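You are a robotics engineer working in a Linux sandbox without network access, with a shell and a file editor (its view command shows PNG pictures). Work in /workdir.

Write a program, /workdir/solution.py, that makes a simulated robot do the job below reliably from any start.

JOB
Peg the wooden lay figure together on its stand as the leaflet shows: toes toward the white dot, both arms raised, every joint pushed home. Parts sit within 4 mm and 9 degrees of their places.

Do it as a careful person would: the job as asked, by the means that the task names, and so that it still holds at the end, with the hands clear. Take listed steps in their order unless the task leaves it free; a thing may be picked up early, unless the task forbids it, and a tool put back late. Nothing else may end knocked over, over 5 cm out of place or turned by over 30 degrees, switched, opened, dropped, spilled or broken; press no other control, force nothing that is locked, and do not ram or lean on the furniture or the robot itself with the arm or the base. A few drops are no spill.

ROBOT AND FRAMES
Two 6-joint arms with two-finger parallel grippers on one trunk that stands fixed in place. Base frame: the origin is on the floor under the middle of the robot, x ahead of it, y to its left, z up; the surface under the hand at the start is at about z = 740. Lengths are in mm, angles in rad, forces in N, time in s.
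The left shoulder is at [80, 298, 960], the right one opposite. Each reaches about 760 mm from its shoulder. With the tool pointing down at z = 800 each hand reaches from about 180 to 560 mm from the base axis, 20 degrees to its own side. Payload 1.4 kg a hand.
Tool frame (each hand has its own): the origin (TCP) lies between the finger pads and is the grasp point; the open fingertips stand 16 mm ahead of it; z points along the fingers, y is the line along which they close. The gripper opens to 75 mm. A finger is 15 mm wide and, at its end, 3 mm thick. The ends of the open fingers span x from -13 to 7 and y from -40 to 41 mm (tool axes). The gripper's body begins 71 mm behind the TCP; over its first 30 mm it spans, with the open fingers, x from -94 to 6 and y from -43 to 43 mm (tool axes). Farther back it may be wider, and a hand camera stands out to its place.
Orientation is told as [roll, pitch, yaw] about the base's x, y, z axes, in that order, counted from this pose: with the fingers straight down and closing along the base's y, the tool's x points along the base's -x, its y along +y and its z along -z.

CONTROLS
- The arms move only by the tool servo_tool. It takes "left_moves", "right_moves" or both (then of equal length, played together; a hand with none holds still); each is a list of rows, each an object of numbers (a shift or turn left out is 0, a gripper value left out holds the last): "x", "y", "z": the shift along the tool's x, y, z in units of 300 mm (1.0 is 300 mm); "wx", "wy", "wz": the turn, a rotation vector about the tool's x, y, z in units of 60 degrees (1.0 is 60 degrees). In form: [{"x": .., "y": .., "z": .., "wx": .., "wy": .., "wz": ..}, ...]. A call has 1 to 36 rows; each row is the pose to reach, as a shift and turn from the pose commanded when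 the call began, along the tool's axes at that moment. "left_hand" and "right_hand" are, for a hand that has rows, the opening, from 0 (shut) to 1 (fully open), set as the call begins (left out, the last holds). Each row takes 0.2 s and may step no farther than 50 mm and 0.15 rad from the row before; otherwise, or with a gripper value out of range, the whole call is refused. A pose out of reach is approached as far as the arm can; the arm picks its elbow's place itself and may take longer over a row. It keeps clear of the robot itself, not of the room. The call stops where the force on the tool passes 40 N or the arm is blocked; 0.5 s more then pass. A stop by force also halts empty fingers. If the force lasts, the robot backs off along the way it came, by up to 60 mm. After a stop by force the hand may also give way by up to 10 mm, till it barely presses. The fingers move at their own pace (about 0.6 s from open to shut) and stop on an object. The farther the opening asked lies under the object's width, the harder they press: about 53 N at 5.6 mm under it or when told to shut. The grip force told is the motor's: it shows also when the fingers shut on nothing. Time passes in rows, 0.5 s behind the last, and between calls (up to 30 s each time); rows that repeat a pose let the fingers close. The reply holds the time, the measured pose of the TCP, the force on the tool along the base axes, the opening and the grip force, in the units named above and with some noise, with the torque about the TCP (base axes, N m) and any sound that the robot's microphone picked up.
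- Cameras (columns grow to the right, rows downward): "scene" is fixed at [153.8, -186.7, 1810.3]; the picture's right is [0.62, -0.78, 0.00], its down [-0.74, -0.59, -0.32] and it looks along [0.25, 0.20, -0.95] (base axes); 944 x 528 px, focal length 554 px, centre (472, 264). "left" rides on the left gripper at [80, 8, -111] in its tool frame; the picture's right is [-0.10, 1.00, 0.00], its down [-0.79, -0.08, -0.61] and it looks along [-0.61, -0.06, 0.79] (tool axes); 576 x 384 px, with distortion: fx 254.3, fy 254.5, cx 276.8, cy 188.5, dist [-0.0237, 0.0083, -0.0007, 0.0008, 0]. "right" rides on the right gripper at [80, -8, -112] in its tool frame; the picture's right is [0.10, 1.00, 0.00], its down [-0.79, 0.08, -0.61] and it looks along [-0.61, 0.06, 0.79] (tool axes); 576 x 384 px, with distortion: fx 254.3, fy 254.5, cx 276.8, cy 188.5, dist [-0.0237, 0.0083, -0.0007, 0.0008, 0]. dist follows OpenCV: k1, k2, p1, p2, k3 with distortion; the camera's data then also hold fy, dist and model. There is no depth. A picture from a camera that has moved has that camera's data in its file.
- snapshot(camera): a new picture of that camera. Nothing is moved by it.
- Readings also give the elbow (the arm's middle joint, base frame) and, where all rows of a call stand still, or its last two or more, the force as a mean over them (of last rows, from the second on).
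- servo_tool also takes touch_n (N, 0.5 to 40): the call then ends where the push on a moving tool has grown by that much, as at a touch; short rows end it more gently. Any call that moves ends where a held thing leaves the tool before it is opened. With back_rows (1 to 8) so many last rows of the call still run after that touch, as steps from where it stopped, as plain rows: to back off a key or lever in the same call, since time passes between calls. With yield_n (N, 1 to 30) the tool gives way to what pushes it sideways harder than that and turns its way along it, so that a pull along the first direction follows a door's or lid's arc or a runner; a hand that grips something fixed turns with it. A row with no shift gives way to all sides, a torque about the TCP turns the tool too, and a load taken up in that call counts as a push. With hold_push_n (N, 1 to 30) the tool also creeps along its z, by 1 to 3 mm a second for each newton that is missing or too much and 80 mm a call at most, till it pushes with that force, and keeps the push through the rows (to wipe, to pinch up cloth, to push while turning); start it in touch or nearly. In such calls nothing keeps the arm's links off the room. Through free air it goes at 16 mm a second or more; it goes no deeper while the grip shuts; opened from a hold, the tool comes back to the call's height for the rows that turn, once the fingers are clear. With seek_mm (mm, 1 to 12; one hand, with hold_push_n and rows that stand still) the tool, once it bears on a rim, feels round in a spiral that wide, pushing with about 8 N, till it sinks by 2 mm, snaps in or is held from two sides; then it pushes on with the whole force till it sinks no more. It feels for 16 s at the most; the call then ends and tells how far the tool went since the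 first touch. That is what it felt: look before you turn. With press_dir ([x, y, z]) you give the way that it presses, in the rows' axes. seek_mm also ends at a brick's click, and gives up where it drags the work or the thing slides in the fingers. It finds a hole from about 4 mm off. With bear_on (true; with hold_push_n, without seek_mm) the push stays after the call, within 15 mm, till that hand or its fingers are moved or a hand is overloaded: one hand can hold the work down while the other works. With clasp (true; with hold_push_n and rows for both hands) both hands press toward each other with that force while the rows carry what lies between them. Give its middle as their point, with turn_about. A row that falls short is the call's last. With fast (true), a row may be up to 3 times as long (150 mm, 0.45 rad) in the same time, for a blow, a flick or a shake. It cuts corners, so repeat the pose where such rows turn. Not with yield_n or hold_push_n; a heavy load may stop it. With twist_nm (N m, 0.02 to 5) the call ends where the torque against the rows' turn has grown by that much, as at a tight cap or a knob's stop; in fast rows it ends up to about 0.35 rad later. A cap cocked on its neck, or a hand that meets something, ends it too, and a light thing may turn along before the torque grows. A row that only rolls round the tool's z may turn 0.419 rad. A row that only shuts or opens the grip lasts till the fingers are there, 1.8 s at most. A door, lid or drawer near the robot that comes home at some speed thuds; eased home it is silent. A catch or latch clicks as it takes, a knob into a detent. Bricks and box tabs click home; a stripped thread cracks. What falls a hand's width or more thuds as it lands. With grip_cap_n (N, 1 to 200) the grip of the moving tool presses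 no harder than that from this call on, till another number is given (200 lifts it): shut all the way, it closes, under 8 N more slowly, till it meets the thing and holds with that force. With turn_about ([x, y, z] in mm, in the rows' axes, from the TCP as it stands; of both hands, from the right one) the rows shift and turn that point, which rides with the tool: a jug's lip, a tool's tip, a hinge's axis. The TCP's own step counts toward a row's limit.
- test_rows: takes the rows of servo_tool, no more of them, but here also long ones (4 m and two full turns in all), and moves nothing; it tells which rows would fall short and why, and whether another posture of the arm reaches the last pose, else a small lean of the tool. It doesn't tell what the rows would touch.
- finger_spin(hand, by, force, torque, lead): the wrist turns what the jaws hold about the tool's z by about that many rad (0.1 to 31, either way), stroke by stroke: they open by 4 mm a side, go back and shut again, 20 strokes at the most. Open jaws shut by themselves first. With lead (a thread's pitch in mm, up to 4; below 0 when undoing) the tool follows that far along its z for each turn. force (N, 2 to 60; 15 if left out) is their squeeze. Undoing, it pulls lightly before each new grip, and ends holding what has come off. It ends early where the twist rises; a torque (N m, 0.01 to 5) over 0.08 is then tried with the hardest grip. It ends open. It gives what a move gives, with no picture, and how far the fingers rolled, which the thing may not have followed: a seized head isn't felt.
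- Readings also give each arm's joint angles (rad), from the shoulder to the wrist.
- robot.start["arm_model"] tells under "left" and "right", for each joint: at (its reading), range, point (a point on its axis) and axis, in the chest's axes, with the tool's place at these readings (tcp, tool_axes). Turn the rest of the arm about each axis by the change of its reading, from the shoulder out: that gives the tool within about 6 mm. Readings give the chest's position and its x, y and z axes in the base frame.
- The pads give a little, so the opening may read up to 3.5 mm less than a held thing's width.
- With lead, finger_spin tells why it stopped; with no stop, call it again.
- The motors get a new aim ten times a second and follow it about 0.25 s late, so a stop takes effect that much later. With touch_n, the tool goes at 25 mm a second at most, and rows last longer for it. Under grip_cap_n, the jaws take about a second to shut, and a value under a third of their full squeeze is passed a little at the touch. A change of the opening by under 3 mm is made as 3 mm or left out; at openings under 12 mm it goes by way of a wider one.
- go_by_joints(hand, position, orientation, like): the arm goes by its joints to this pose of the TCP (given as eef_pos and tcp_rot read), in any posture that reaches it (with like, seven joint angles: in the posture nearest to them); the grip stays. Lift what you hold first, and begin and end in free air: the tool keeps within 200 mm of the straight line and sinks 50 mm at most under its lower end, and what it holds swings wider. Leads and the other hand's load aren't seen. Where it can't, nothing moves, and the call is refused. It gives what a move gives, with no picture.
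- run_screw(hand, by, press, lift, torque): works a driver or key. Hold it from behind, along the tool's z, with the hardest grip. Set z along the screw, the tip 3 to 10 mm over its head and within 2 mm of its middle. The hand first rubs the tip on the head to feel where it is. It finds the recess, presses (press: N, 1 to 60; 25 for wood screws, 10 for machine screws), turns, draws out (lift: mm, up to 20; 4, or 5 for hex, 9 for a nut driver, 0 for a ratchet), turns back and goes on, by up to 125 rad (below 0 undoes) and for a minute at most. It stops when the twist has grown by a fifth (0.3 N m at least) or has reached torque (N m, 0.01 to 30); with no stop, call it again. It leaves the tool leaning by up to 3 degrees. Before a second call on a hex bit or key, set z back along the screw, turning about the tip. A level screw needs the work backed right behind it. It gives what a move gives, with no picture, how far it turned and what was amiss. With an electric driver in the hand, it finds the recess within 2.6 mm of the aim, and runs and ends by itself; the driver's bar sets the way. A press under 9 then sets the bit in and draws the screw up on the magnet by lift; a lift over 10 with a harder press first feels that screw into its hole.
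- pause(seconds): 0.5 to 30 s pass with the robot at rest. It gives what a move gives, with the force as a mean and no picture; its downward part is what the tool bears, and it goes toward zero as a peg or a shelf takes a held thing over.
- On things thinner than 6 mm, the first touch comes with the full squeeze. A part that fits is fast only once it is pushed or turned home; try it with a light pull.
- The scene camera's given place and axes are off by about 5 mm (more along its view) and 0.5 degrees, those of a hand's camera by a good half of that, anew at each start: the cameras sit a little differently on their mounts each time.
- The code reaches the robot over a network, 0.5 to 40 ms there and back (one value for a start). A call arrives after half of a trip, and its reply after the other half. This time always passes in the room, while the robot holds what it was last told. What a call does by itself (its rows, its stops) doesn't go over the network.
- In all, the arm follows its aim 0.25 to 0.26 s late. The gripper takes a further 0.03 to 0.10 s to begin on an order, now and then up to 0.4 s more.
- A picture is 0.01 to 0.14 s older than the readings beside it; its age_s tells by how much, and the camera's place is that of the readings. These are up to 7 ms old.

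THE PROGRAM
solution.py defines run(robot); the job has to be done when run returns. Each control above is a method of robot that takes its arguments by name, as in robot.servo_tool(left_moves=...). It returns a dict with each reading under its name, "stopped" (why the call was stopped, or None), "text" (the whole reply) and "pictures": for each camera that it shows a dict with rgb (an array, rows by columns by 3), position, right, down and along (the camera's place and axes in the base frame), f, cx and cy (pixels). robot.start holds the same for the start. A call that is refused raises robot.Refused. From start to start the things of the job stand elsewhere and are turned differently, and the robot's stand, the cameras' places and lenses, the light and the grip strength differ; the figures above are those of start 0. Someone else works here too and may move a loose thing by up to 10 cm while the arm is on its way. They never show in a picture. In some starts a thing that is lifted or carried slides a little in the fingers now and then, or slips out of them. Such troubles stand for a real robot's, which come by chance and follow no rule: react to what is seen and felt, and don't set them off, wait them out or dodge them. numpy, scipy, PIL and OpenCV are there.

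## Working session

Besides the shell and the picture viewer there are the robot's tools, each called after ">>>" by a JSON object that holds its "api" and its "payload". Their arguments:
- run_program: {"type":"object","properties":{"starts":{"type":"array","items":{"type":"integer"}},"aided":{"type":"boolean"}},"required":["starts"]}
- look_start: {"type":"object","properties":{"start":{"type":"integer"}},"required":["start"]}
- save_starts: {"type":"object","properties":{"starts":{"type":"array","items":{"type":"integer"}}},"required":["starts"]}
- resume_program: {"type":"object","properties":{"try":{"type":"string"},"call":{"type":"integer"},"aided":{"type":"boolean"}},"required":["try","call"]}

Start 0 reads:
clock: 0.0
left_eef_pos: [291.4, 266.8, 972.5]
left_tcp_rot: [-0.008, -0.005, -0.009]
left_force: [0.2, 0.0, -0.3]
left_torque: [0.0, -0.02, -0.01]
left_grip_width: 75.0
left_finger_force: 0.1
left_joint angles: [0.117, 0.014, 0.0, 1.84, 1.281, 1.562, 0.108]
left_elbow: [84.1, 297.0, 1224.0]
right_eef_pos: [304.3, -378.5, 968.4]
right_tcp_rot: [-0.005, 0.011, -0.011]
right_force: [-0.3, 0.3, -0.7]
right_torque: [-0.01, -0.03, -0.03]
right_grip_width: 75.0
right_finger_force: 0.1
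right_joint angles: [-0.264, 0.112, 0.0, 1.756, 1.283, 1.58, -0.253]
right_elbow: [107.8, -313.1, 1222.1]
chest position: [-0.1, -0.0, 960.0]
chest axes: [[1.0, 0.0, 0.0], [0.0, 1.0, 0.0], [0.0, 0.0, 1.0]]
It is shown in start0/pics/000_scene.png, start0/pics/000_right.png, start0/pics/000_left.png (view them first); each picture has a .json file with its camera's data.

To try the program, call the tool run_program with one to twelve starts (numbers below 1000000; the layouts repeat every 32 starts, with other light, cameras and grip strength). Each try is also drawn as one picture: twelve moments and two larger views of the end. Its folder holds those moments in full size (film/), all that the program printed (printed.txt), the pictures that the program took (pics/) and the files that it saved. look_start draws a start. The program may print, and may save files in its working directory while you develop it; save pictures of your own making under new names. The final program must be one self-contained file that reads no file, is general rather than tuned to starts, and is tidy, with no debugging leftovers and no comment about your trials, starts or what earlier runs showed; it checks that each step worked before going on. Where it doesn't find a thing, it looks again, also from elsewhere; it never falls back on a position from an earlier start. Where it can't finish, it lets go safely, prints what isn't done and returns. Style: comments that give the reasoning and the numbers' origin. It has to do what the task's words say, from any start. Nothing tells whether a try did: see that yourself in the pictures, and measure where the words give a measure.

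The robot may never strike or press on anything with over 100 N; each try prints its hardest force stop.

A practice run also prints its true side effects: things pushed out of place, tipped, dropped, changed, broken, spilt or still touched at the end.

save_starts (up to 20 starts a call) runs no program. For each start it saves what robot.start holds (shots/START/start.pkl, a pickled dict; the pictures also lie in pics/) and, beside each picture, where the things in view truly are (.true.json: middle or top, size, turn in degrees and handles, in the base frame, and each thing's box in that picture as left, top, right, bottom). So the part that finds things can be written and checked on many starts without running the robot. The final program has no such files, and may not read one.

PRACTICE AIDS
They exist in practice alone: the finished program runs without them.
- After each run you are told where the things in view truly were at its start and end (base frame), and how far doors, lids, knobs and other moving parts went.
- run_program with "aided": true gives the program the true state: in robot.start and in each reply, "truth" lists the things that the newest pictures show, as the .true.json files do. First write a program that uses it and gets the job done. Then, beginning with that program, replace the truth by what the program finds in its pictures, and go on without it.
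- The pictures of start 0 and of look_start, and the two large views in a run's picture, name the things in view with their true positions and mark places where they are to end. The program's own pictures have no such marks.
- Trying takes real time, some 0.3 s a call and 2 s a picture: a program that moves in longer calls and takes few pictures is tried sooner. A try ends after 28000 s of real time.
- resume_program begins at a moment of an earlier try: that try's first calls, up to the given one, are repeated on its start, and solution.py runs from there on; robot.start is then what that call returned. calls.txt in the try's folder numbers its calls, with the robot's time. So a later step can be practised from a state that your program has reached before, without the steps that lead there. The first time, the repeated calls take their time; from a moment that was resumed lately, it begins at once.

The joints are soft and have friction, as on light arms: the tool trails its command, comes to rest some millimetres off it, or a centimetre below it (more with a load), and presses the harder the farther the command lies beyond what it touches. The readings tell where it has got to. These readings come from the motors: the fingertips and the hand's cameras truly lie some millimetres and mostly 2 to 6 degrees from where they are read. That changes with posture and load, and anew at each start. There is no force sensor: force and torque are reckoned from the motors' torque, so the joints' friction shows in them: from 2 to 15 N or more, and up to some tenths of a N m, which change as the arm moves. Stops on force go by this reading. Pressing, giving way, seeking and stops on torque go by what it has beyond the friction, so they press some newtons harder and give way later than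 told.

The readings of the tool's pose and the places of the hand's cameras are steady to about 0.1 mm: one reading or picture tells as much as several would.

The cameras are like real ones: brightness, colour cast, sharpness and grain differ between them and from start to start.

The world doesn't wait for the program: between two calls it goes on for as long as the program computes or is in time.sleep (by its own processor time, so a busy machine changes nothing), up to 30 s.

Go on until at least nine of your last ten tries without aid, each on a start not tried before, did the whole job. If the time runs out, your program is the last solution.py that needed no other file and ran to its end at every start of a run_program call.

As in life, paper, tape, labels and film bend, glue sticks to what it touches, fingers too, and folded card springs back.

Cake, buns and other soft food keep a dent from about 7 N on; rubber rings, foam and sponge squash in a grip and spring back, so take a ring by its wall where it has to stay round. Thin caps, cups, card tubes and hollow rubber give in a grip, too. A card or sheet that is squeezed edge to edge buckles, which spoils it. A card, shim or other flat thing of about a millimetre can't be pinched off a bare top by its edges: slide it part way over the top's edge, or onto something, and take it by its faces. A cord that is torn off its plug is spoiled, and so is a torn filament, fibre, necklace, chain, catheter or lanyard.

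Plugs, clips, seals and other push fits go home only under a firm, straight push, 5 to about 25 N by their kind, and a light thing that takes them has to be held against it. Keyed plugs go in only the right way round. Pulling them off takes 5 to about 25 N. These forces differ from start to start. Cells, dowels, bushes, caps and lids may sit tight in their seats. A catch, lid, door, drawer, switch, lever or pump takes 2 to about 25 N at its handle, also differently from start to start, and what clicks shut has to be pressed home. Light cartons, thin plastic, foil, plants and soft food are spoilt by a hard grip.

```bash
cd /workdir; ls -laR . | head -50; cat start0/pics/*.json; nproc; free -g; python3 -c "import cv2, scipy, numpy; print(cv2.__version__, scipy.__version__, numpy.__version__)"
```

```text
.:
total 16
drwxr-xr-x  4 agent agent 4096 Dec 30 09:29 .
drwxr-xr-x 22 root  root  4096 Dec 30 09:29 ..
drwxr-xr-x  2 agent agent 4096 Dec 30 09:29 pics
drwxr-xr-x  3 agent agent 4096 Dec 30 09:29 start0

./pics:
total 8
drwxr-xr-x 2 agent agent 4096 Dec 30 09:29 .
drwxr-xr-x 4 agent agent 4096 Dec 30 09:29 ..

./start0:
total 12
drwxr-xr-x 3 agent agent 4096 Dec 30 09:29 .
drwxr-xr-x 4 agent agent 4096 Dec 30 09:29 ..
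drwxr-xr-x 2 agent agent 4096 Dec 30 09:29 pics

./start0/pics:
total 1416
drwxr-xr-x 2 agent agent   4096 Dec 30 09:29 .
drwxr-xr-x 3 agent agent   4096 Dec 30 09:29 ..
-rw-r--r-- 1 agent agent    276 Jan  1  1970 000_left.json
-rw-r--r-- 1 agent agent 332556 Jan  1  1970 000_left.png
-rw-r--r-- 1 agent agent    277 Jan  1  1970 000_right.json
-rw-r--r-- 1 agent agent 318843 Jan  1  1970 000_right.png
-rw-r--r-- 1 agent agent    195 Jan  1  1970 000_scene.json
-rw-r--r-- 1 agent agent 774022 Jan  1  1970 000_scene.png
{"position": [211.2, 276.1, 1082.9], "right": [0.1066, 0.9942, -0.0099], "down": [0.7826, -0.0778, 0.6176], "along": [0.6133, -0.0736, -0.7864], "f": 254.3, "cx": 276.8, "cy": 188.5, "fy": 254.5, "dist": [-0.0237, 0.0083, -0.0007, 0.0008, 0], "model": "radial", "age_s": 0.04}{"position": [225.5, -385.3, 1080.5], "right": [-0.0865, 0.9962, -0.0052], "down": [0.7942, 0.0721, 0.6034], "along": [0.6015, 0.0481, -0.7974], "f": 254.3, "cx": 276.8, "cy": 188.5, "fy": 254.5, "dist": [-0.0237, 0.0083, -0.0007, 0.0008, 0], "model": "radial", "age_s": 0.045}{"position": [153.8, -186.7, 1810.3], "right": [0.6233, -0.782, 0.0], "down": [-0.7419, -0.5914, -0.3159], "along": [0.247, 0.1969, -0.9488], "f": 553.6, "cx": 472.0, "cy": 264.0, "age_s": 0.034}2
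               total        used        free      shared  buff/cache   available
Mem:               3           0           3           0           0           3
Swap:              0           0           0
4.12.0 1.16.1 2.3.5
```

View /workdir/start0/pics/000_scene.png

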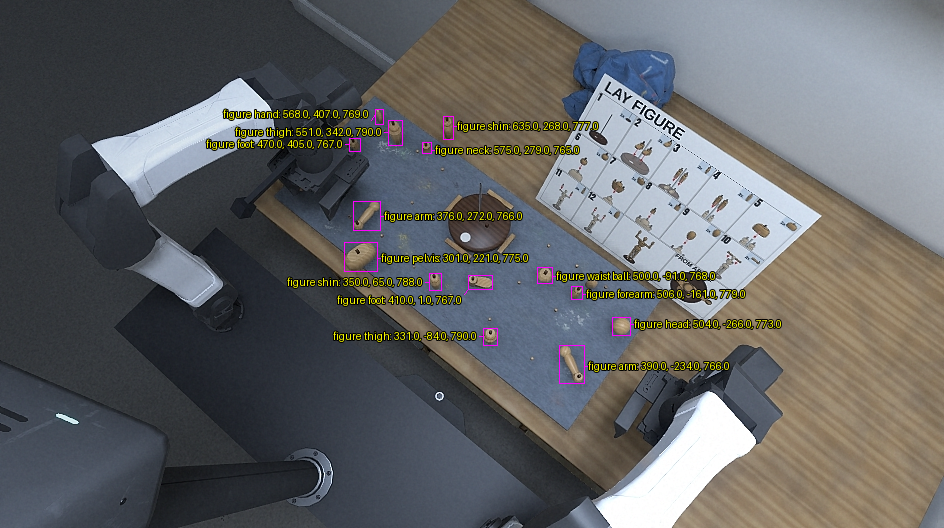

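View /workdir/start0/pics/000_right.png

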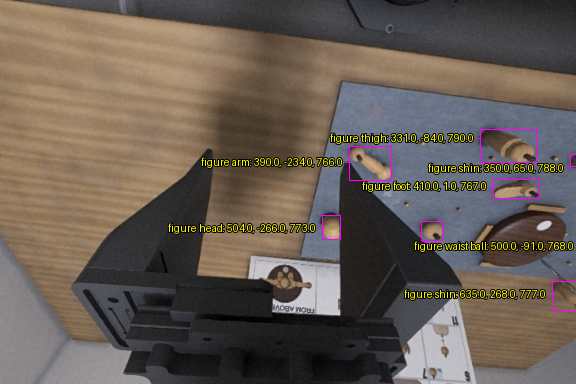

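View /workdir/start0/pics/000_left.png

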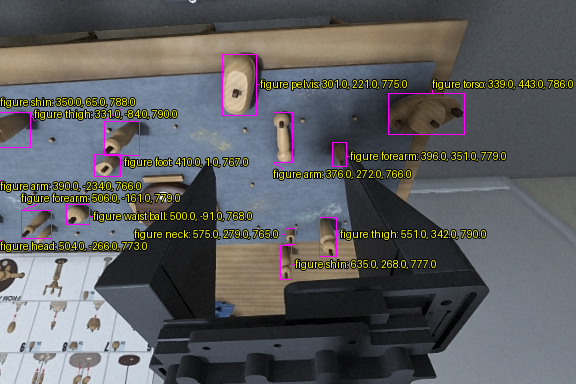

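>>> {"api": "save_starts", "payload": {"starts": [0,1,2,3,4,5,6,7,8,9,10,11,12,13,14,15]}}

```text
shots/0: start.pkl, pics/000_scene.true.json, pics/000_right.true.json, pics/000_left.true.json
shots/1: start.pkl, pics/000_scene.true.json, pics/000_right.true.json, pics/000_left.true.json
shots/2: start.pkl, pics/000_scene.true.json, pics/000_right.true.json, pics/000_left.true.json
shots/3: start.pkl, pics/000_scene.true.json, pics/000_right.true.json, pics/000_left.true.json
shots/4: start.pkl, pics/000_scene.true.json, pics/000_right.true.json, pics/000_left.true.json
shots/5: start.pkl, pics/000_scene.true.json, pics/000_right.true.json, pics/000_left.true.json
shots/6: start.pkl, pics/000_scene.true.json, pics/000_right.true.json, pics/000_left.true.json
shots/7: start.pkl, pics/000_scene.true.json, pics/000_right.true.json, pics/000_left.true.json
shots/8: start.pkl, pics/000_scene.true.json, pics/000_right.true.json, pics/000_left.true.json
shots/9: start.pkl, pics/000_scene.true.json, pics/000_right.true.json, pics/000_left.true.json
shots/10: start.pkl, pics/000_scene.true.json, pics/000_right.true.json, pics/000_left.true.json
shots/11: start.pkl, pics/000_scene.true.json, pics/000_right.true.json, pics/000_left.true.json
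shots/12: start.pkl, pics/000_scene.true.json, pics/000_right.true.json, pics/000_left.true.json
shots/13: start.pkl, pics/000_scene.true.json, pics/000_right.true.json, pics/000_left.true.json
shots/14: start.pkl, pics/000_scene.true.json, pics/000_right.true.json, pics/000_left.true.json
shots/15: start.pkl, pics/000_scene.true.json, pics/000_right.true.json, pics/000_left.true.json
```

```bash
cd /workdir; ls -R shots | head -30; cat shots/0/pics/*scene*.true.json
```

```text
shots:
0
1
10
11
12
13
14
15
2
3
4
5
6
7
8
9

shots/0:
pics
start.pkl

shots/0/pics:
000_left.json
000_left.png
000_left.true.json
000_right.json
000_right.png
000_right.true.json
000_scene.json
{"time_s": 0.0, "things": [{"name": "figure foot", "centre": [470.0, 405.0, 767.0], "size": [21.0, 48.0, 33.0], "yaw": -90.0, "tilt": 0, "foot_top_z": [751.0, 784.0], "box": [349, 138, 360, 151]}, {"name": "figure foot", "centre": [410.0, 1.0, 767.0], "size": [21.0, 48.0, 33.0], "yaw": 33.0, "tilt": 0, "foot_top_z": [751.0, 784.0], "box": [468, 275, 492, 289]}, {"name": "figure shin", "centre": [635.0, 268.0, 777.0], "size": [22.0, 22.0, 74.0], "yaw": 5.0, "tilt": 0, "foot_top_z": [740.0, 814.0], "box": [443, 116, 453, 139]}, {"name": "figure shin", "centre": [350.0, 65.0, 788.0], "size": [22.0, 22.0, 74.0], "yaw": -87.0, "tilt": 0, "foot_top_z": [751.0, 825.0], "box": [429, 273, 441, 290]}, {"name": "figure thigh", "centre": [551.0, 342.0, 790.0], "size": [26.0, 26.0, 78.0], "yaw": -38.0, "tilt": 0, "foot_top_z": [751.0, 829.0], "box": [388, 120, 402, 145]}, {"name": "figure thigh", "centre": [331.0, -84.0, 790.0], "size": [26.0, 26.0, 78.0], "yaw": 55.0, "tilt": 0, "foot_top_z": [751.0, 829.0], "box": [483, 328, 497, 345]}, {"name": "figure pelvis", "centre": [301.0, 221.0, 775.0], "size": [67.0, 36.0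, 48.0], "yaw": 165.0, "tilt": 0, "foot_top_z": [751.0, 799.0], "box": [344, 242, 377, 271]}, {"name": "figure waist ball", "centre": [500.0, -91.0, 768.0], "size": [31.0, 31.0, 34.0], "yaw": -3.0, "tilt": 0, "foot_top_z": [751.0, 785.0], "box": [537, 267, 552, 283]}, {"name": "figure torso", "centre": [339.0, 443.0, 786.0], "size": [80.0, 40.0, 70.0], "yaw": -79.0, "tilt": 0, "foot_top_z": [751.0, 821.0]}, {"name": "figure neck", "centre": [575.0, 279.0, 765.0], "size": [18.0, 18.0, 29.0], "yaw": -2.0, "tilt": 0, "foot_top_z": [751.0, 780.0], "box": [422, 142, 431, 153]}, {"name": "figure head", "centre": [504.0, -266.0, 773.0], "size": [33.0, 33.0, 44.0], "yaw": 149.0, "tilt": 0, "foot_top_z": [751.0, 795.0], "box": [612, 317, 630, 335]}, {"name": "figure arm", "centre": [376.0, 272.0, 766.0], "size": [74.0, 22.0, 29.0], "yaw": -177.0, "tilt": 0, "foot_top_z": [751.0, 780.0], "box": [353, 201, 380, 230]}, {"name": "figure arm", "centre": [390.0, -234.0, 766.0], "size": [74.0, 22.0, 29.0], "yaw": -118.0, "tilt": 0, "foot_top_z": [751.0, 780.0], "box": [559, 345, 584, 383]}, {"name": "figure forearm", "centre": [396.0, 351.0, 779.0], "size": [17.0, 17.0, 56.0], "yaw": -102.0, "tilt": 0, "foot_top_z": [751.0, 807.0]}, {"name": "figure forearm", "centre": [506.0, -161.0, 779.0], "size": [17.0, 17.0, 56.0], "yaw": -2.0, "tilt": 0, "foot_top_z": [751.0, 807.0], "box": [571, 286, 582, 299]}, {"name": "figure hand", "centre": [568.0, 407.0, 769.0], "size": [22.0, 14.0, 36.0], "yaw": 62.0, "tilt": 0, "foot_top_z": [751.0, 787.0], "box": [375, 109, 383, 124]}]}
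```

```bash
cd /workdir; python3 -c "
import pickle, json
s=pickle.load(open('shots/0/start.pkl','rb'))
for k,v in s.items():
    if k=='pictures':
        for c,p in v.items(): print(c,{a:(b if a!='rgb' else b.shape) for a,b in p.items()})
    else: print(k,v)
"
for s in 0 1 2 3; do python3 -c "
import json
seen=set()
print('start',$s)
for c in ['scene','left','right']:
    for t in json.load(open('shots/$s/pics/000_%s.true.json'%c))['things']:
        k=(t['name'],tuple(t['centre']))
        if k in seen: continue
        seen.add(k); print({a:b for a,b in t.items() if a!='box'})
"; done
```

```text
stopped None
text clock: 0.0
left_eef_pos: [291.4, 266.8, 972.5]
left_tcp_rot: [-0.008, -0.005, -0.009]
left_force: [0.2, 0.0, -0.3]
left_torque: [0.0, -0.02, -0.01]
left_grip_width: 75.0
left_finger_force: 0.1
left_joint angles: [0.117, 0.014, 0.0, 1.84, 1.281, 1.562, 0.108]
left_elbow: [84.1, 297.0, 1224.0]
right_eef_pos: [304.3, -378.5, 968.4]
right_tcp_rot: [-0.005, 0.011, -0.011]
right_force: [-0.3, 0.3, -0.7]
right_torque: [-0.01, -0.03, -0.03]
right_grip_width: 75.0
right_finger_force: 0.1
right_joint angles: [-0.264, 0.112, 0.0, 1.756, 1.283, 1.58, -0.253]
right_elbow: [107.8, -313.1, 1222.1]
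chest position: [-0.1, -0.0, 960.0]
chest axes: [[1.0, 0.0, 0.0], [0.0, 1.0, 0.0], [0.0, 0.0, 1.0]]
clock 0.0
left_eef_pos [291.4, 266.8, 972.5]
left_tcp_rot [-0.008, -0.005, -0.009]
left_force [0.2, 0.0, -0.3]
left_torque [0.0, -0.02, -0.01]
left_grip_width 75.0
left_finger_force 0.1
left_joint angles [0.117, 0.014, 0.0, 1.84, 1.281, 1.562, 0.108]
left_elbow [84.1, 297.0, 1224.0]
right_eef_pos [304.3, -378.5, 968.4]
right_tcp_rot [-0.005, 0.011, -0.011]
right_force [-0.3, 0.3, -0.7]
right_torque [-0.01, -0.03, -0.03]
right_grip_width 75.0
right_finger_force 0.1
right_joint angles [-0.264, 0.112, 0.0, 1.756, 1.283, 1.58, -0.253]
right_elbow [107.8, -313.1, 1222.1]
chest position [-0.1, -0.0, 960.0]
chest axes [[1.0, 0.0, 0.0], [0.0, 1.0, 0.0], [0.0, 0.0, 1.0]]
scene {'position': array([ 153.8, -186.7, 1810.3]), 'right': array([ 0.6233, -0.782 ,  0.    ]), 'down': array([-0.7419, -0.5914, -0.3159]), 'along': array([ 0.247 ,  0.1969, -0.9488]), 'f': 553.6, 'cx': 472.0, 'cy': 264.0, 'age_s': 0.034, 'rgb': (528, 944, 3)}
right {'position': array([ 225.5, -385.3, 1080.5]), 'right': array([-0.0865,  0.9962, -0.0052]), 'down': array([0.7942, 0.0721, 0.6034]), 'along': array([ 0.6015,  0.0481, -0.7974]), 'f': 254.3, 'cx': 276.8, 'cy': 188.5, 'fy': 254.5, 'dist': array([-0.0237,  0.0083, -0.0007,  0.0008,  0.    ]), 'model': 'radial', 'age_s': 0.045, 'rgb': (384, 576, 3)}
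left {'position': array([ 211.2,  276.1, 1082.9]), 'right': array([ 0.1066,  0.9942, -0.0099]), 'down': array([ 0.7826, -0.0778,  0.6176]), 'along': array([ 0.6133, -0.0736, -0.7864]), 'f': 254.3, 'cx': 276.8, 'cy': 188.5, 'fy': 254.5, 'dist': array([-0.0237,  0.0083, -0.0007,  0.0008,  0.    ]), 'model': 'radial', 'age_s': 0.04, 'rgb': (384, 576, 3)}
arm_model {'left': {'at': [0.11624, 0.01484, 0.0, 1.83958, 1.28055, 1.5619, 0.10769], 'range': [[-2.58309, 3.01942], [-1.53589, 2.05949], [0.0, 0.0], [0.03491, 3.05433], [-1.53589, 1.53589], [0.03491, 3.10669], [-2.05949, 2.05949]], 'point': [[60.0, 300.0, -40.9], [79.9, 297.7, 0.0], [79.9, 297.7, 0.0], [83.7, 297.2, 264.0], [334.0, 268.0, 253.0], [373.8, 263.3, 179.3], [334.7, 267.6, 143.8]], 'axis': [[0.0, 0.0, -1.0], [0.116, 0.9932, 0.0], [0.0, 0.0, 0.0], [0.116, 0.9932, 0.0], [0.116, 0.9932, 0.0], [0.9932, -0.116, 0.0067], [-0.0057, 0.0095, 0.9999]], 'slides': [False, False, False, False, False, False, False], 'tcp': [291.5, 266.7, 12.5], 'tool_axes': [[-0.9999, 0.0086, -0.0057], [0.0087, 0.9999, -0.0095], [0.0057, -0.0095, -0.9999]]}, 'right': {'at': [-0.26372, 0.11135, 0.0, 1.7558, 1.28352, 1.57865, -0.25307], 'range': [[-2.58309, 3.01942], [-1.53589, 2.05949], [0.0, 0.0], [0.03491, 3.05433], [-1.53589, 1.53589], [0.03491, 3.10669], [-2.05949, 2.05949]], 'point': [[60.0, -300.0, -40.9], [79.3, -305.2, 0.0], [79.3, -305.2, 0.0], [107.7, -312.8, 262.4], [350.8, -378.5, 248.2], [388.3, -388.6, 173.8], [349.7, -378.5, 138.9]], 'axis': [[0.0, 0.0, 1.0], [0.2607, 0.9654, 0.0], [0.0, 0.0, 0.0], [0.2607, 0.9654, 0.0], [0.2607, 0.9654, 0.0], [-0.9654, 0.2607, 0.0092], [-0.0109, -0.0053, -0.9999]], 'slides': [False, False, False, False, False, False, False], 'tcp': [304.3, -378.7, 8.4], 'tool_axes': [[-0.9999, 0.0107, 0.0108],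 [0.0106, 0.9999, -0.0054], [-0.0109, -0.0053, -0.9999]]}}
start 0
{'name': 'figure foot', 'centre': [470.0, 405.0, 767.0], 'size': [21.0, 48.0, 33.0], 'yaw': -90.0, 'tilt': 0, 'foot_top_z': [751.0, 784.0]}
{'name': 'figure foot', 'centre': [410.0, 1.0, 767.0], 'size': [21.0, 48.0, 33.0], 'yaw': 33.0, 'tilt': 0, 'foot_top_z': [751.0, 784.0]}
{'name': 'figure shin', 'centre': [635.0, 268.0, 777.0], 'size': [22.0, 22.0, 74.0], 'yaw': 5.0, 'tilt': 0, 'foot_top_z': [740.0, 814.0]}
{'name': 'figure shin', 'centre': [350.0, 65.0, 788.0], 'size': [22.0, 22.0, 74.0], 'yaw': -87.0, 'tilt': 0, 'foot_top_z': [751.0, 825.0]}
{'name': 'figure thigh', 'centre': [551.0, 342.0, 790.0], 'size': [26.0, 26.0, 78.0], 'yaw': -38.0, 'tilt': 0, 'foot_top_z': [751.0, 829.0]}
{'name': 'figure thigh', 'centre': [331.0, -84.0, 790.0], 'size': [26.0, 26.0, 78.0], 'yaw': 55.0, 'tilt': 0, 'foot_top_z': [751.0, 829.0]}
{'name': 'figure pelvis', 'centre': [301.0, 221.0, 775.0], 'size': [67.0, 36.0, 48.0], 'yaw': 165.0, 'tilt': 0, 'foot_top_z': [751.0, 799.0]}
{'name': 'figure waist ball', 'centre': [500.0, -91.0, 768.0], 'size': [31.0, 31.0, 34.0], 'yaw': -3.0, 'tilt': 0, 'foot_top_z': [751.0, 785.0]}
{'name': 'figure torso', 'centre': [339.0, 443.0, 786.0], 'size': [80.0, 40.0, 70.0], 'yaw': -79.0, 'tilt': 0, 'foot_top_z': [751.0, 821.0]}
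{'name': 'figure neck', 'centre': [575.0, 279.0, 765.0], 'size': [18.0, 18.0, 29.0], 'yaw': -2.0, 'tilt': 0, 'foot_top_z': [751.0, 780.0]}
{'name': 'figure head', 'centre': [504.0, -266.0, 773.0], 'size': [33.0, 33.0, 44.0], 'yaw': 149.0, 'tilt': 0, 'foot_top_z': [751.0, 795.0]}
{'name': 'figure arm', 'centre': [376.0, 272.0, 766.0], 'size': [74.0, 22.0, 29.0], 'yaw': -177.0, 'tilt': 0, 'foot_top_z': [751.0, 780.0]}
{'name': 'figure arm', 'centre': [390.0, -234.0, 766.0], 'size': [74.0, 22.0, 29.0], 'yaw': -118.0, 'tilt': 0, 'foot_top_z': [751.0, 780.0]}
{'name': 'figure forearm', 'centre': [396.0, 351.0, 779.0], 'size': [17.0, 17.0, 56.0], 'yaw': -102.0, 'tilt': 0, 'foot_top_z': [751.0, 807.0]}
{'name': 'figure forearm', 'centre': [506.0, -161.0, 779.0], 'size': [17.0, 17.0, 56.0], 'yaw': -2.0, 'tilt': 0, 'foot_top_z': [751.0, 807.0]}
{'name': 'figure hand', 'centre': [568.0, 407.0, 769.0], 'size': [22.0, 14.0, 36.0], 'yaw': 62.0, 'tilt': 0, 'foot_top_z': [751.0, 787.0]}
start 1
{'name': 'figure foot', 'centre': [694.0, 266.0, 767.0], 'size': [21.0, 48.0, 33.0], 'yaw': -72.0, 'tilt': 0, 'foot_top_z': [751.0, 784.0]}
{'name': 'figure foot', 'centre': [458.0, -35.0, 767.0], 'size': [21.0, 48.0, 33.0], 'yaw': -84.0, 'tilt': 0, 'foot_top_z': [751.0, 784.0]}
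{'name': 'figure shin', 'centre': [568.0, 459.0, 788.0], 'size': [22.0, 22.0, 74.0], 'yaw': -128.0, 'tilt': 0, 'foot_top_z': [751.0, 825.0]}
{'name': 'figure shin', 'centre': [517.0, 85.0, 788.0], 'size': [22.0, 22.0, 74.0], 'yaw': -21.0, 'tilt': 0, 'foot_top_z': [751.0, 825.0]}
{'name': 'figure thigh', 'centre': [470.0, 431.0, 790.0], 'size': [26.0, 26.0, 78.0], 'yaw': -22.0, 'tilt': 0, 'foot_top_z': [751.0, 829.0]}
{'name': 'figure thigh', 'centre': [683.0, -223.0, 790.0], 'size': [26.0, 26.0, 78.0], 'yaw': -95.0, 'tilt': 0, 'foot_top_z': [751.0, 829.0]}
{'name': 'figure pelvis', 'centre': [374.0, 315.0, 772.0], 'size': [67.0, 36.0, 48.0], 'yaw': 176.0, 'tilt': 17, 'foot_top_z': [739.0, 805.0]}
{'name': 'figure waist ball', 'centre': [409.0, 37.0, 768.0], 'size': [31.0, 31.0, 34.0], 'yaw': 69.0, 'tilt': 0, 'foot_top_z': [751.0, 785.0]}
{'name': 'figure torso', 'centre': [668.0, 425.0, 786.0], 'size': [80.0, 40.0, 70.0], 'yaw': -14.0, 'tilt': 0, 'foot_top_z': [751.0, 821.0]}
{'name': 'figure neck', 'centre': [496.0, 336.0, 765.0], 'size': [18.0, 18.0, 29.0], 'yaw': 146.0, 'tilt': 0, 'foot_top_z': [751.0, 780.0]}
{'name': 'figure head', 'centre': [491.0, -111.0, 773.0], 'size': [33.0, 33.0, 44.0], 'yaw': 34.0, 'tilt': 0, 'foot_top_z': [751.0, 795.0]}
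{'name': 'figure arm', 'centre': [544.0, 260.0, 766.0], 'size': [74.0, 22.0, 29.0], 'yaw': 46.0, 'tilt': 0, 'foot_top_z': [751.0, 780.0]}
{'name': 'figure arm', 'centre': [461.0, -240.0, 766.0], 'size': [74.0, 22.0, 29.0], 'yaw': 79.0, 'tilt': 0, 'foot_top_z': [751.0, 780.0]}
{'name': 'figure forearm', 'centre': [674.0, 180.0, 779.0], 'size': [17.0, 17.0, 56.0], 'yaw': 29.0, 'tilt': 0, 'foot_top_z': [751.0, 807.0]}
{'name': 'figure forearm', 'centre': [585.0, -166.0, 779.0], 'size': [17.0, 17.0, 56.0], 'yaw': -63.0, 'tilt': 0, 'foot_top_z': [751.0, 807.0]}
{'name': 'figure hand', 'centre': [568.0, 178.0, 769.0], 'size': [22.0, 14.0, 36.0], 'yaw': 129.0, 'tilt': 0, 'foot_top_z': [751.0, 787.0]}
start 2
{'name': 'figure foot', 'centre': [567.0, 299.0, 767.0], 'size': [21.0, 48.0, 33.0], 'yaw': 173.0, 'tilt': 0, 'foot_top_z': [751.0, 784.0]}
{'name': 'figure foot', 'centre': [558.0, -162.0, 767.0], 'size': [21.0, 48.0, 33.0], 'yaw': -21.0, 'tilt': 0, 'foot_top_z': [751.0, 784.0]}
{'name': 'figure shin', 'centre': [529.0, 416.0, 788.0], 'size': [22.0, 22.0, 74.0], 'yaw': 13.0, 'tilt': 0, 'foot_top_z': [751.0, 825.0]}
{'name': 'figure shin', 'centre': [380.0, -52.0, 788.0], 'size': [22.0, 22.0, 74.0], 'yaw': -83.0, 'tilt': 0, 'foot_top_z': [751.0, 825.0]}
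{'name': 'figure thigh', 'centre': [671.0, 367.0, 779.0], 'size': [26.0, 26.0, 78.0], 'yaw': -156.0, 'tilt': 0, 'foot_top_z': [740.0, 818.0]}
{'name': 'figure thigh', 'centre': [503.0, -291.0, 790.0], 'size': [26.0, 26.0, 78.0], 'yaw': 129.0, 'tilt': 0, 'foot_top_z': [751.0, 829.0]}
{'name': 'figure pelvis', 'centre': [340.0, -114.0, 775.0], 'size': [67.0, 36.0, 48.0], 'yaw': -24.0, 'tilt': 0, 'foot_top_z': [751.0, 799.0]}
{'name': 'figure waist ball', 'centre': [678.0, 88.0, 757.0], 'size': [31.0, 31.0, 34.0], 'yaw': 91.0, 'tilt': 0, 'foot_top_z': [740.0, 774.0]}
{'name': 'figure torso', 'centre': [710.0, 411.0, 759.0], 'size': [80.0, 40.0, 70.0], 'yaw': 84.0, 'tilt': 85, 'foot_top_z': [731.0, 787.0]}
{'name': 'figure neck', 'centre': [685.0, 260.0, 754.0], 'size': [18.0, 18.0, 29.0], 'yaw': -147.0, 'tilt': 0, 'foot_top_z': [740.0, 769.0]}
{'name': 'figure head', 'centre': [463.0, 34.0, 773.0], 'size': [33.0, 33.0, 44.0], 'yaw': -176.0, 'tilt': 0, 'foot_top_z': [751.0, 795.0]}
{'name': 'figure arm', 'centre': [695.0, 200.0, 755.0], 'size': [74.0, 22.0, 29.0], 'yaw': 135.0, 'tilt': 0, 'foot_top_z': [740.0, 769.0]}
{'name': 'figure arm', 'centre': [496.0, -103.0, 766.0], 'size': [74.0, 22.0, 29.0], 'yaw': 10.0, 'tilt': 0, 'foot_top_z': [751.0, 780.0]}
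{'name': 'figure forearm', 'centre': [483.0, 192.0, 779.0], 'size': [17.0, 17.0, 56.0], 'yaw': -48.0, 'tilt': 0, 'foot_top_z': [751.0, 807.0]}
{'name': 'figure forearm', 'centre': [392.0, -205.0, 779.0], 'size': [17.0, 17.0, 56.0], 'yaw': -97.0, 'tilt': 0, 'foot_top_z': [751.0, 807.0]}
{'name': 'figure hand', 'centre': [452.0, 482.0, 746.0], 'size': [22.0, 14.0, 36.0], 'yaw': 1.0, 'tilt': 97, 'foot_top_z': [736.0, 757.0]}
start 3
{'name': 'figure foot', 'centre': [458.0, 325.0, 767.0], 'size': [21.0, 48.0, 33.0], 'yaw': -96.0, 'tilt': 0, 'foot_top_z': [751.0, 784.0]}
{'name': 'figure foot', 'centre': [528.0, -257.0, 767.0], 'size': [21.0, 48.0, 33.0], 'yaw': -52.0, 'tilt': 0, 'foot_top_z': [751.0, 784.0]}
{'name': 'figure shin', 'centre': [540.0, 418.0, 788.0], 'size': [22.0, 22.0, 74.0], 'yaw': 160.0, 'tilt': 0, 'foot_top_z': [751.0, 825.0]}
{'name': 'figure shin', 'centre': [525.0, -112.0, 788.0], 'size': [22.0, 22.0, 74.0], 'yaw': 35.0, 'tilt': 0, 'foot_top_z': [751.0, 825.0]}
{'name': 'figure thigh', 'centre': [597.0, 451.0, 790.0], 'size': [26.0, 26.0, 78.0], 'yaw': -55.0, 'tilt': 0, 'foot_top_z': [751.0, 829.0]}
{'name': 'figure thigh', 'centre': [435.0, 98.0, 790.0], 'size': [26.0, 26.0, 78.0], 'yaw': 26.0, 'tilt': 0, 'foot_top_z': [751.0, 829.0]}
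{'name': 'figure pelvis', 'centre': [340.0, -114.0, 775.0], 'size': [67.0, 36.0, 48.0], 'yaw': 158.0, 'tilt': 0, 'foot_top_z': [751.0, 799.0]}
{'name': 'figure waist ball', 'centre': [452.0, -55.0, 768.0], 'size': [31.0, 31.0, 34.0], 'yaw': -151.0, 'tilt': 0, 'foot_top_z': [751.0, 785.0]}
{'name': 'figure torso', 'centre': [605.0, 324.0, 786.0], 'size': [80.0, 40.0, 70.0], 'yaw': 165.0, 'tilt': 0, 'foot_top_z': [751.0, 821.0]}
{'name': 'figure neck', 'centre': [597.0, 257.0, 765.0], 'size': [18.0, 18.0, 29.0], 'yaw': -114.0, 'tilt': 0, 'foot_top_z': [751.0, 780.0]}
{'name': 'figure head', 'centre': [520.0, -20.0, 773.0], 'size': [33.0, 33.0, 44.0], 'yaw': -176.0, 'tilt': 0, 'foot_top_z': [751.0, 795.0]}
{'name': 'figure arm', 'centre': [696.0, 208.0, 755.0], 'size': [74.0, 22.0, 29.0], 'yaw': 61.0, 'tilt': 0, 'foot_top_z': [740.0, 769.0]}
{'name': 'figure arm', 'centre': [429.0, -3.0, 766.0], 'size': [74.0, 22.0, 29.0], 'yaw': -9.0, 'tilt': 0, 'foot_top_z': [751.0, 780.0]}
{'name': 'figure forearm', 'centre': [547.0, 190.0, 779.0], 'size': [17.0, 17.0, 56.0], 'yaw': 149.0, 'tilt': 0, 'foot_top_z': [751.0, 807.0]}
{'name': 'figure forearm', 'centre': [583.0, -263.0, 779.0], 'size': [17.0, 17.0, 56.0], 'yaw': 148.0, 'tilt': 0, 'foot_top_z': [751.0, 807.0]}
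{'name': 'figure hand', 'centre': [395.0, 423.0, 769.0], 'size': [22.0, 14.0, 36.0], 'yaw': -119.0, 'tilt': 0, 'foot_top_z': [751.0, 787.0]}
```

```bash
cd /workdir; mkdir -p v; python3 -c "
import cv2, numpy as np
ims=[cv2.imread('shots/%d/pics/000_scene.png'%i) for i in range(16)]
print([i.shape for i in ims])
for j in range(4):
    a=ims[j*4:j*4+4]
    cv2.imwrite('v/s%d.png'%j, np.vstack([np.hstack(a[:2]),np.hstack(a[2:])]))
im=ims[0][60:330,520:830]
cv2.imwrite('v/leaf0.png',cv2.resize(im,None,fx=4,fy=4,interpolation=cv2.INTER_CUBIC))
"
```

```text
[(528, 944, 3), (528, 944, 3), (528, 944, 3), (528, 944, 3), (528, 944, 3), (528, 944, 3), (528, 944, 3), (528, 944, 3), (528, 944, 3), (528, 944, 3), (528, 944, 3), (528, 944, 3), (528, 944, 3), (528, 944, 3), (528, 944, 3), (528, 944, 3)]
```

View /workdir/v/s0.png

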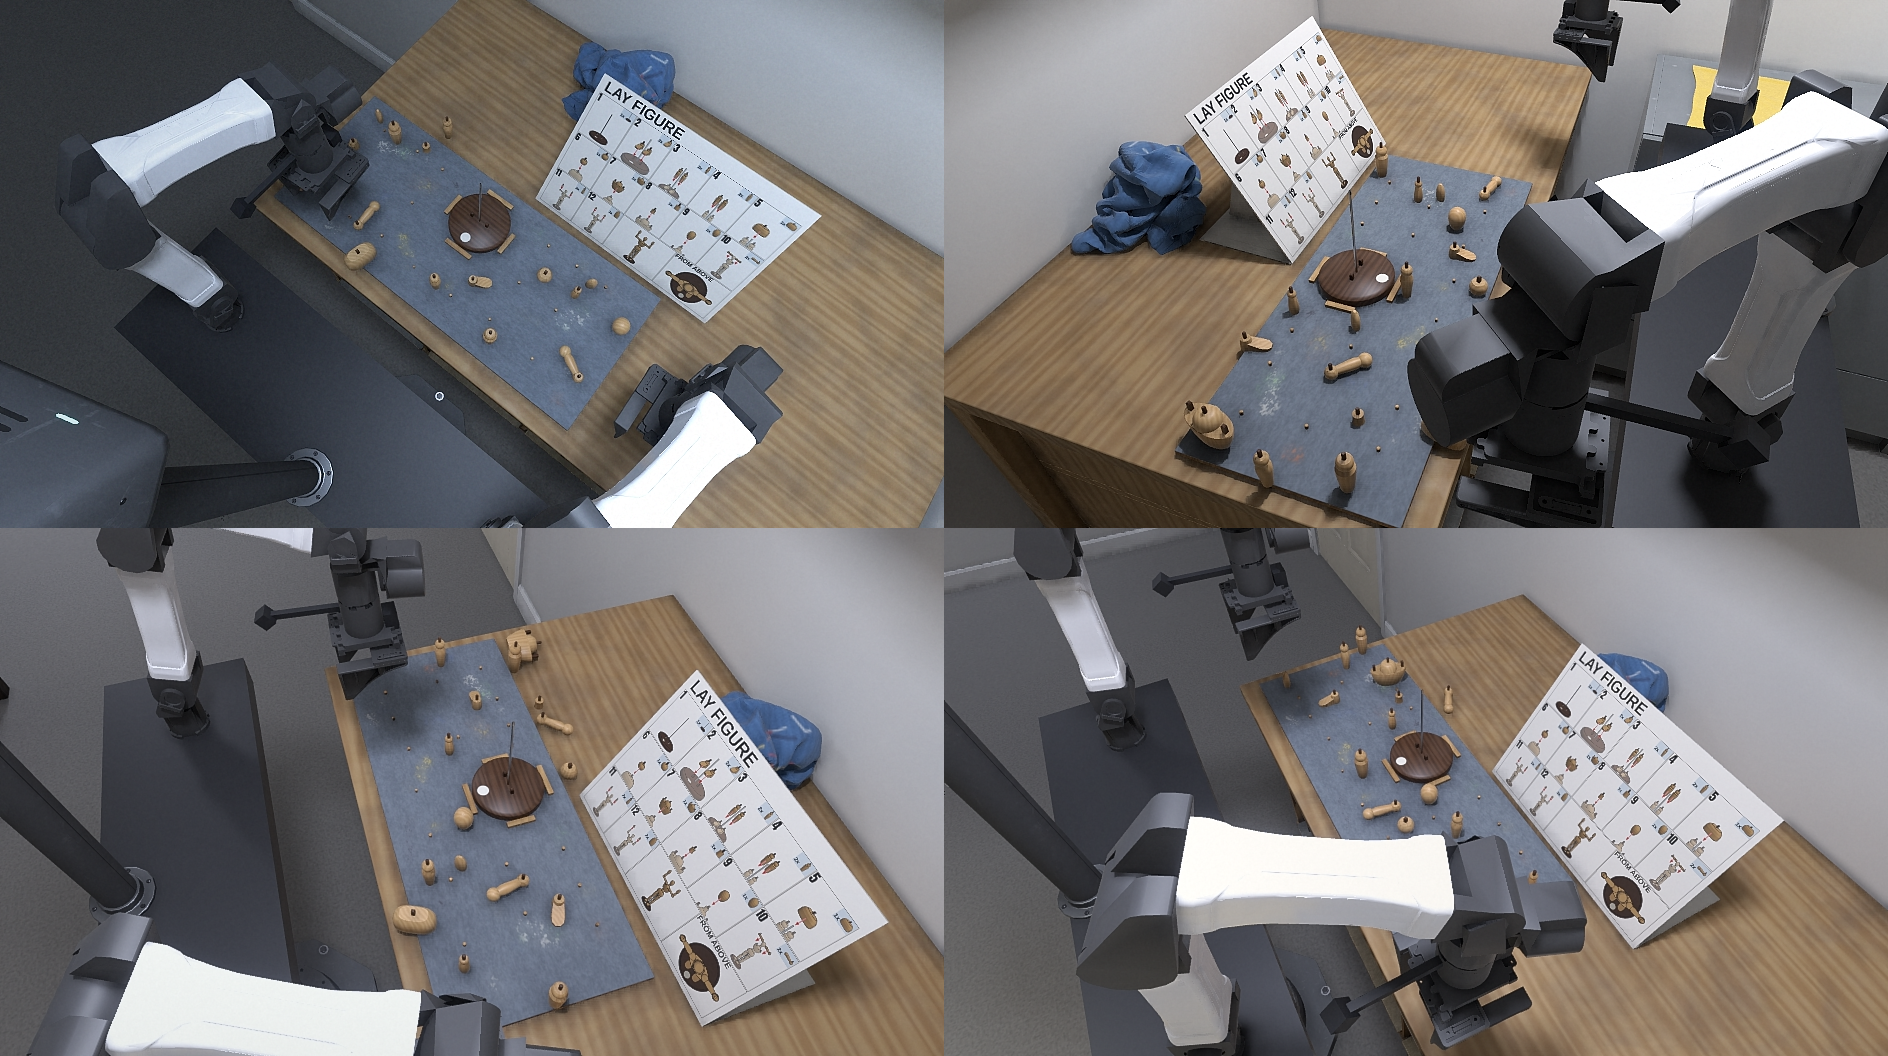

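View /workdir/v/leaf0.png

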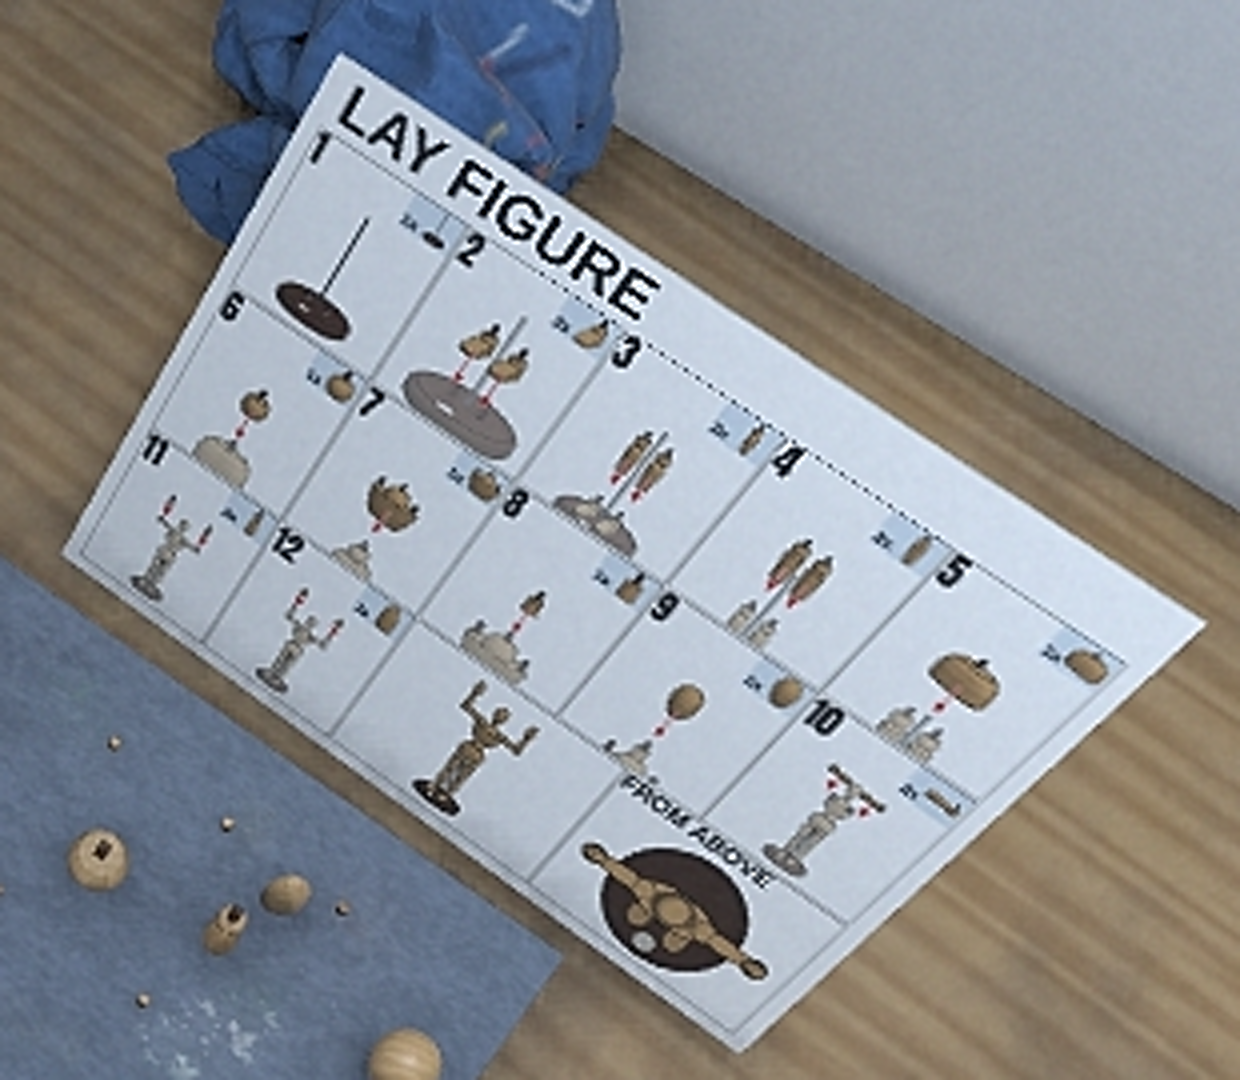

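```bash
cd /workdir; cat > lay.py <<'E'
import json,sys,glob,pickle,os
import numpy as np
def things(s):
    seen={}
    for c in ['scene','left','right']:
        for t in json.load(open('shots/%d/pics/000_%s.true.json'%(s,c)))['things']:
            seen[(t['name'],tuple(t['centre']))]=t
    return list(seen.values())
if __name__=='__main__':
  for s in sorted(int(x) for x in os.listdir('shots')):
    T=things(s)
    st=pickle.load(open('shots/%d/start.pkl'%s,'rb'))
    p=st['pictures']['scene']
    print(s,len(T),'cam',p['position'],p['f'],p['rgb'].shape,'L',st['left_eef_pos'],'R',st['right_eef_pos'],'chest',st['chest position'])
    print('    tilted:',[(t['name'][7:],t['centre'],t['tilt']) for t in T if t['tilt']>1], 'offmat',[(t['name'][7:]) for t in T if t['tilt']<=1 and t['foot_top_z'][0]<748], set(t['foot_top_z'][0] for t in T))
    print('    x',min(t['centre'][0] for t in T),max(t['centre'][0] for t in T),'y',min(t['centre'][1] for t in T),max(t['centre'][1] for t in T), set(t['name'] for t in T if not t['name'].startswith('figure')))
E
python3 lay.py
```

```text
0 16 cam [ 153.8 -186.7 1810.3] 553.6 (528, 944, 3) L [291.4, 266.8, 972.5] R [304.3, -378.5, 968.4] chest [-0.1, -0.0, 960.0]
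    tilted: [] offmat ['shin'] {740.0, 751.0}
    x 301.0 635.0 y -266.0 443.0 set()
1 16 cam [ 245.1  806.2 1517.2] 655.3 (528, 944, 3) L [210.7, 507.1, 1019.6] R [294.5, -402.7, 970.6] chest [-0.2, -0.0, 959.7]
    tilted: [('pelvis', [374.0, 315.0, 772.0], 17)] offmat [] {739.0, 751.0}
    x 374.0 694.0 y -240.0 459.0 set()
2 16 cam [ 309.7 -505.6 1679.5] 634.1 (528, 944, 3) L [330.5, 219.6, 972.7] R [290.7, -410.0, 971.6] chest [-0.0, -0.0, 960.0]
    tilted: [('torso', [710.0, 411.0, 759.0], 85), ('hand', [452.0, 482.0, 746.0], 97)] offmat ['thigh', 'waist ball', 'neck', 'arm'] {736.0, 731.0, 740.0, 751.0}
    x 340.0 710.0 y -291.0 482.0 set()
3 16 cam [ 201.3 -566.3 1592.3] 549.4 (528, 944, 3) L [305.8, 252.1, 1021.2] R [292.7, -405.9, 971.4] chest [0.1, 0.1, 959.9]
    tilted: [] offmat ['arm'] {740.0, 751.0}
    x 340.0 696.0 y -263.0 451.0 set()
4 16 cam [-432.1 -620.7 1667.2] 725.3 (528, 944, 3) L [306.6, 249.1, 996.5] R [270.1, -40.2, 973.2] chest [-0.0, -0.1, 959.9]
    tilted: [('hand', [593.0, 386.0, 746.0], 97)] offmat ['shin', 'neck', 'forearm'] {736.0, 740.0, 751.0}
    x 252.0 593.0 y -269.0 453.0 set()
5 16 cam [  18.4 -793.5 1387.5] 676.7 (528, 944, 3) L [271.7, 38.9, 973.0] R [280.9, -277.6, 1020.5] chest [0.1, -0.1, 959.7]
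    tilted: [('torso', [567.0, 239.0, 759.0], 85)] offmat ['forearm', 'hand'] {731.0, 740.0, 751.0}
    x 207.0 567.0 y -419.0 249.0 set()
6 16 cam [  30.   903.3 1097.5] 725.3 (528, 944, 3) L [276.9, 281.9, 1018.0] R [271.8, 23.7, 973.7] chest [0.1, 0.2, 960.0]
    tilted: [('thigh', [550.0, 194.0, 752.0], 86)] offmat ['hand'] {740.0, 734.0, 751.0}
    x 201.0 550.0 y -295.0 445.0 set()
7 16 cam [   5.9 -768.6 1385.6] 706.1 (528, 944, 3) L [331.1, 215.8, 972.7] R [315.4, -111.2, 973.2] chest [-0.1, -0.1, 960.0]
    tilted: [] offmat ['shin', 'forearm'] {740.0, 751.0}
    x 324.0 643.0 y -393.0 349.0 set()
8 16 cam [ 231.3 -277.9 1797.8] 538.4 (528, 944, 3) L [288.9, 314.2, 1032.7] R [301.6, -386.8, 970.5] chest [0.1, -0.0, 960.1]
    tilted: [] offmat ['shin', 'torso', 'forearm'] {740.0, 751.0}
    x 354.0 704.0 y -237.0 432.0 set()
9 16 cam [  69.5   96.8 1846.9] 725.3 (528, 944, 3) L [231.4, 491.3, 971.1] R [321.6, -88.9, 973.1] chest [-0.0, 0.0, 960.1]
    tilted: [('pelvis', [225.0, -182.0, 772.0], 17)] offmat ['shin', 'neck'] {738.0, 740.0, 751.0}
    x 225.0 602.0 y -313.0 400.0 set()
10 16 cam [  16.3 -874.9 1425.7] 725.3 (528, 944, 3) L [302.1, 146.9, 1024.1] R [299.2, -148.6, 1022.7] chest [-0.0, 0.1, 959.8]
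    tilted: [('pelvis', [318.0, -13.0, 769.0], 20)] offmat ['thigh', 'thigh'] {738.0, 740.0, 751.0}
    x 318.0 702.0 y -438.0 252.0 set()
11 16 cam [ 113.7  679.  1489.9] 586.3 (528, 944, 3) L [301.7, 144.3, 1018.7] R [310.5, -122.8, 1000.9] chest [-0.0, -0.2, 960.0]
    tilted: [] offmat ['torso'] {740.0, 751.0}
    x 354.0 700.0 y -388.0 363.0 set()
12 16 cam [ 165.6 -449.7 1679.6] 509.0 (528, 944, 3) L [324.4, 274.2, 1021.6] R [290.0, -410.6, 969.8] chest [-0.0, 0.0, 960.0]
    tilted: [] offmat ['torso', 'forearm'] {740.0, 751.0}
    x 327.0 648.0 y -259.0 440.0 set()
13 16 cam [-170.7  661.9 1885. ] 725.3 (528, 944, 3) L [246.1, 478.4, 994.8] R [272.5, -442.0, 972.1] chest [-0.0, 0.2, 960.0]
    tilted: [] offmat ['arm', 'forearm', 'hand'] {740.0, 751.0}
    x 298.0 653.0 y -332.0 330.0 set()
14 16 cam [ 172.4 -741.9 1373.3] 669.5 (528, 944, 3) L [339.4, 205.1, 972.5] R [317.7, -107.3, 973.1] chest [0.1, -0.1, 960.0]
    tilted: [('thigh', [697.0, 204.0, 752.0], 86)] offmat ['hand'] {740.0, 734.0, 751.0}
    x 365.0 697.0 y -344.0 339.0 set()
15 16 cam [ -78.3  762.9 1897.5] 725.3 (528, 944, 3) L [289.0, 269.8, 1032.8] R [292.7, -405.4, 971.2] chest [-0.1, -0.0, 960.0]
    tilted: [] offmat ['foot', 'arm'] {740.0, 751.0}
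    x 291.0 643.0 y -281.0 422.0 set()
```

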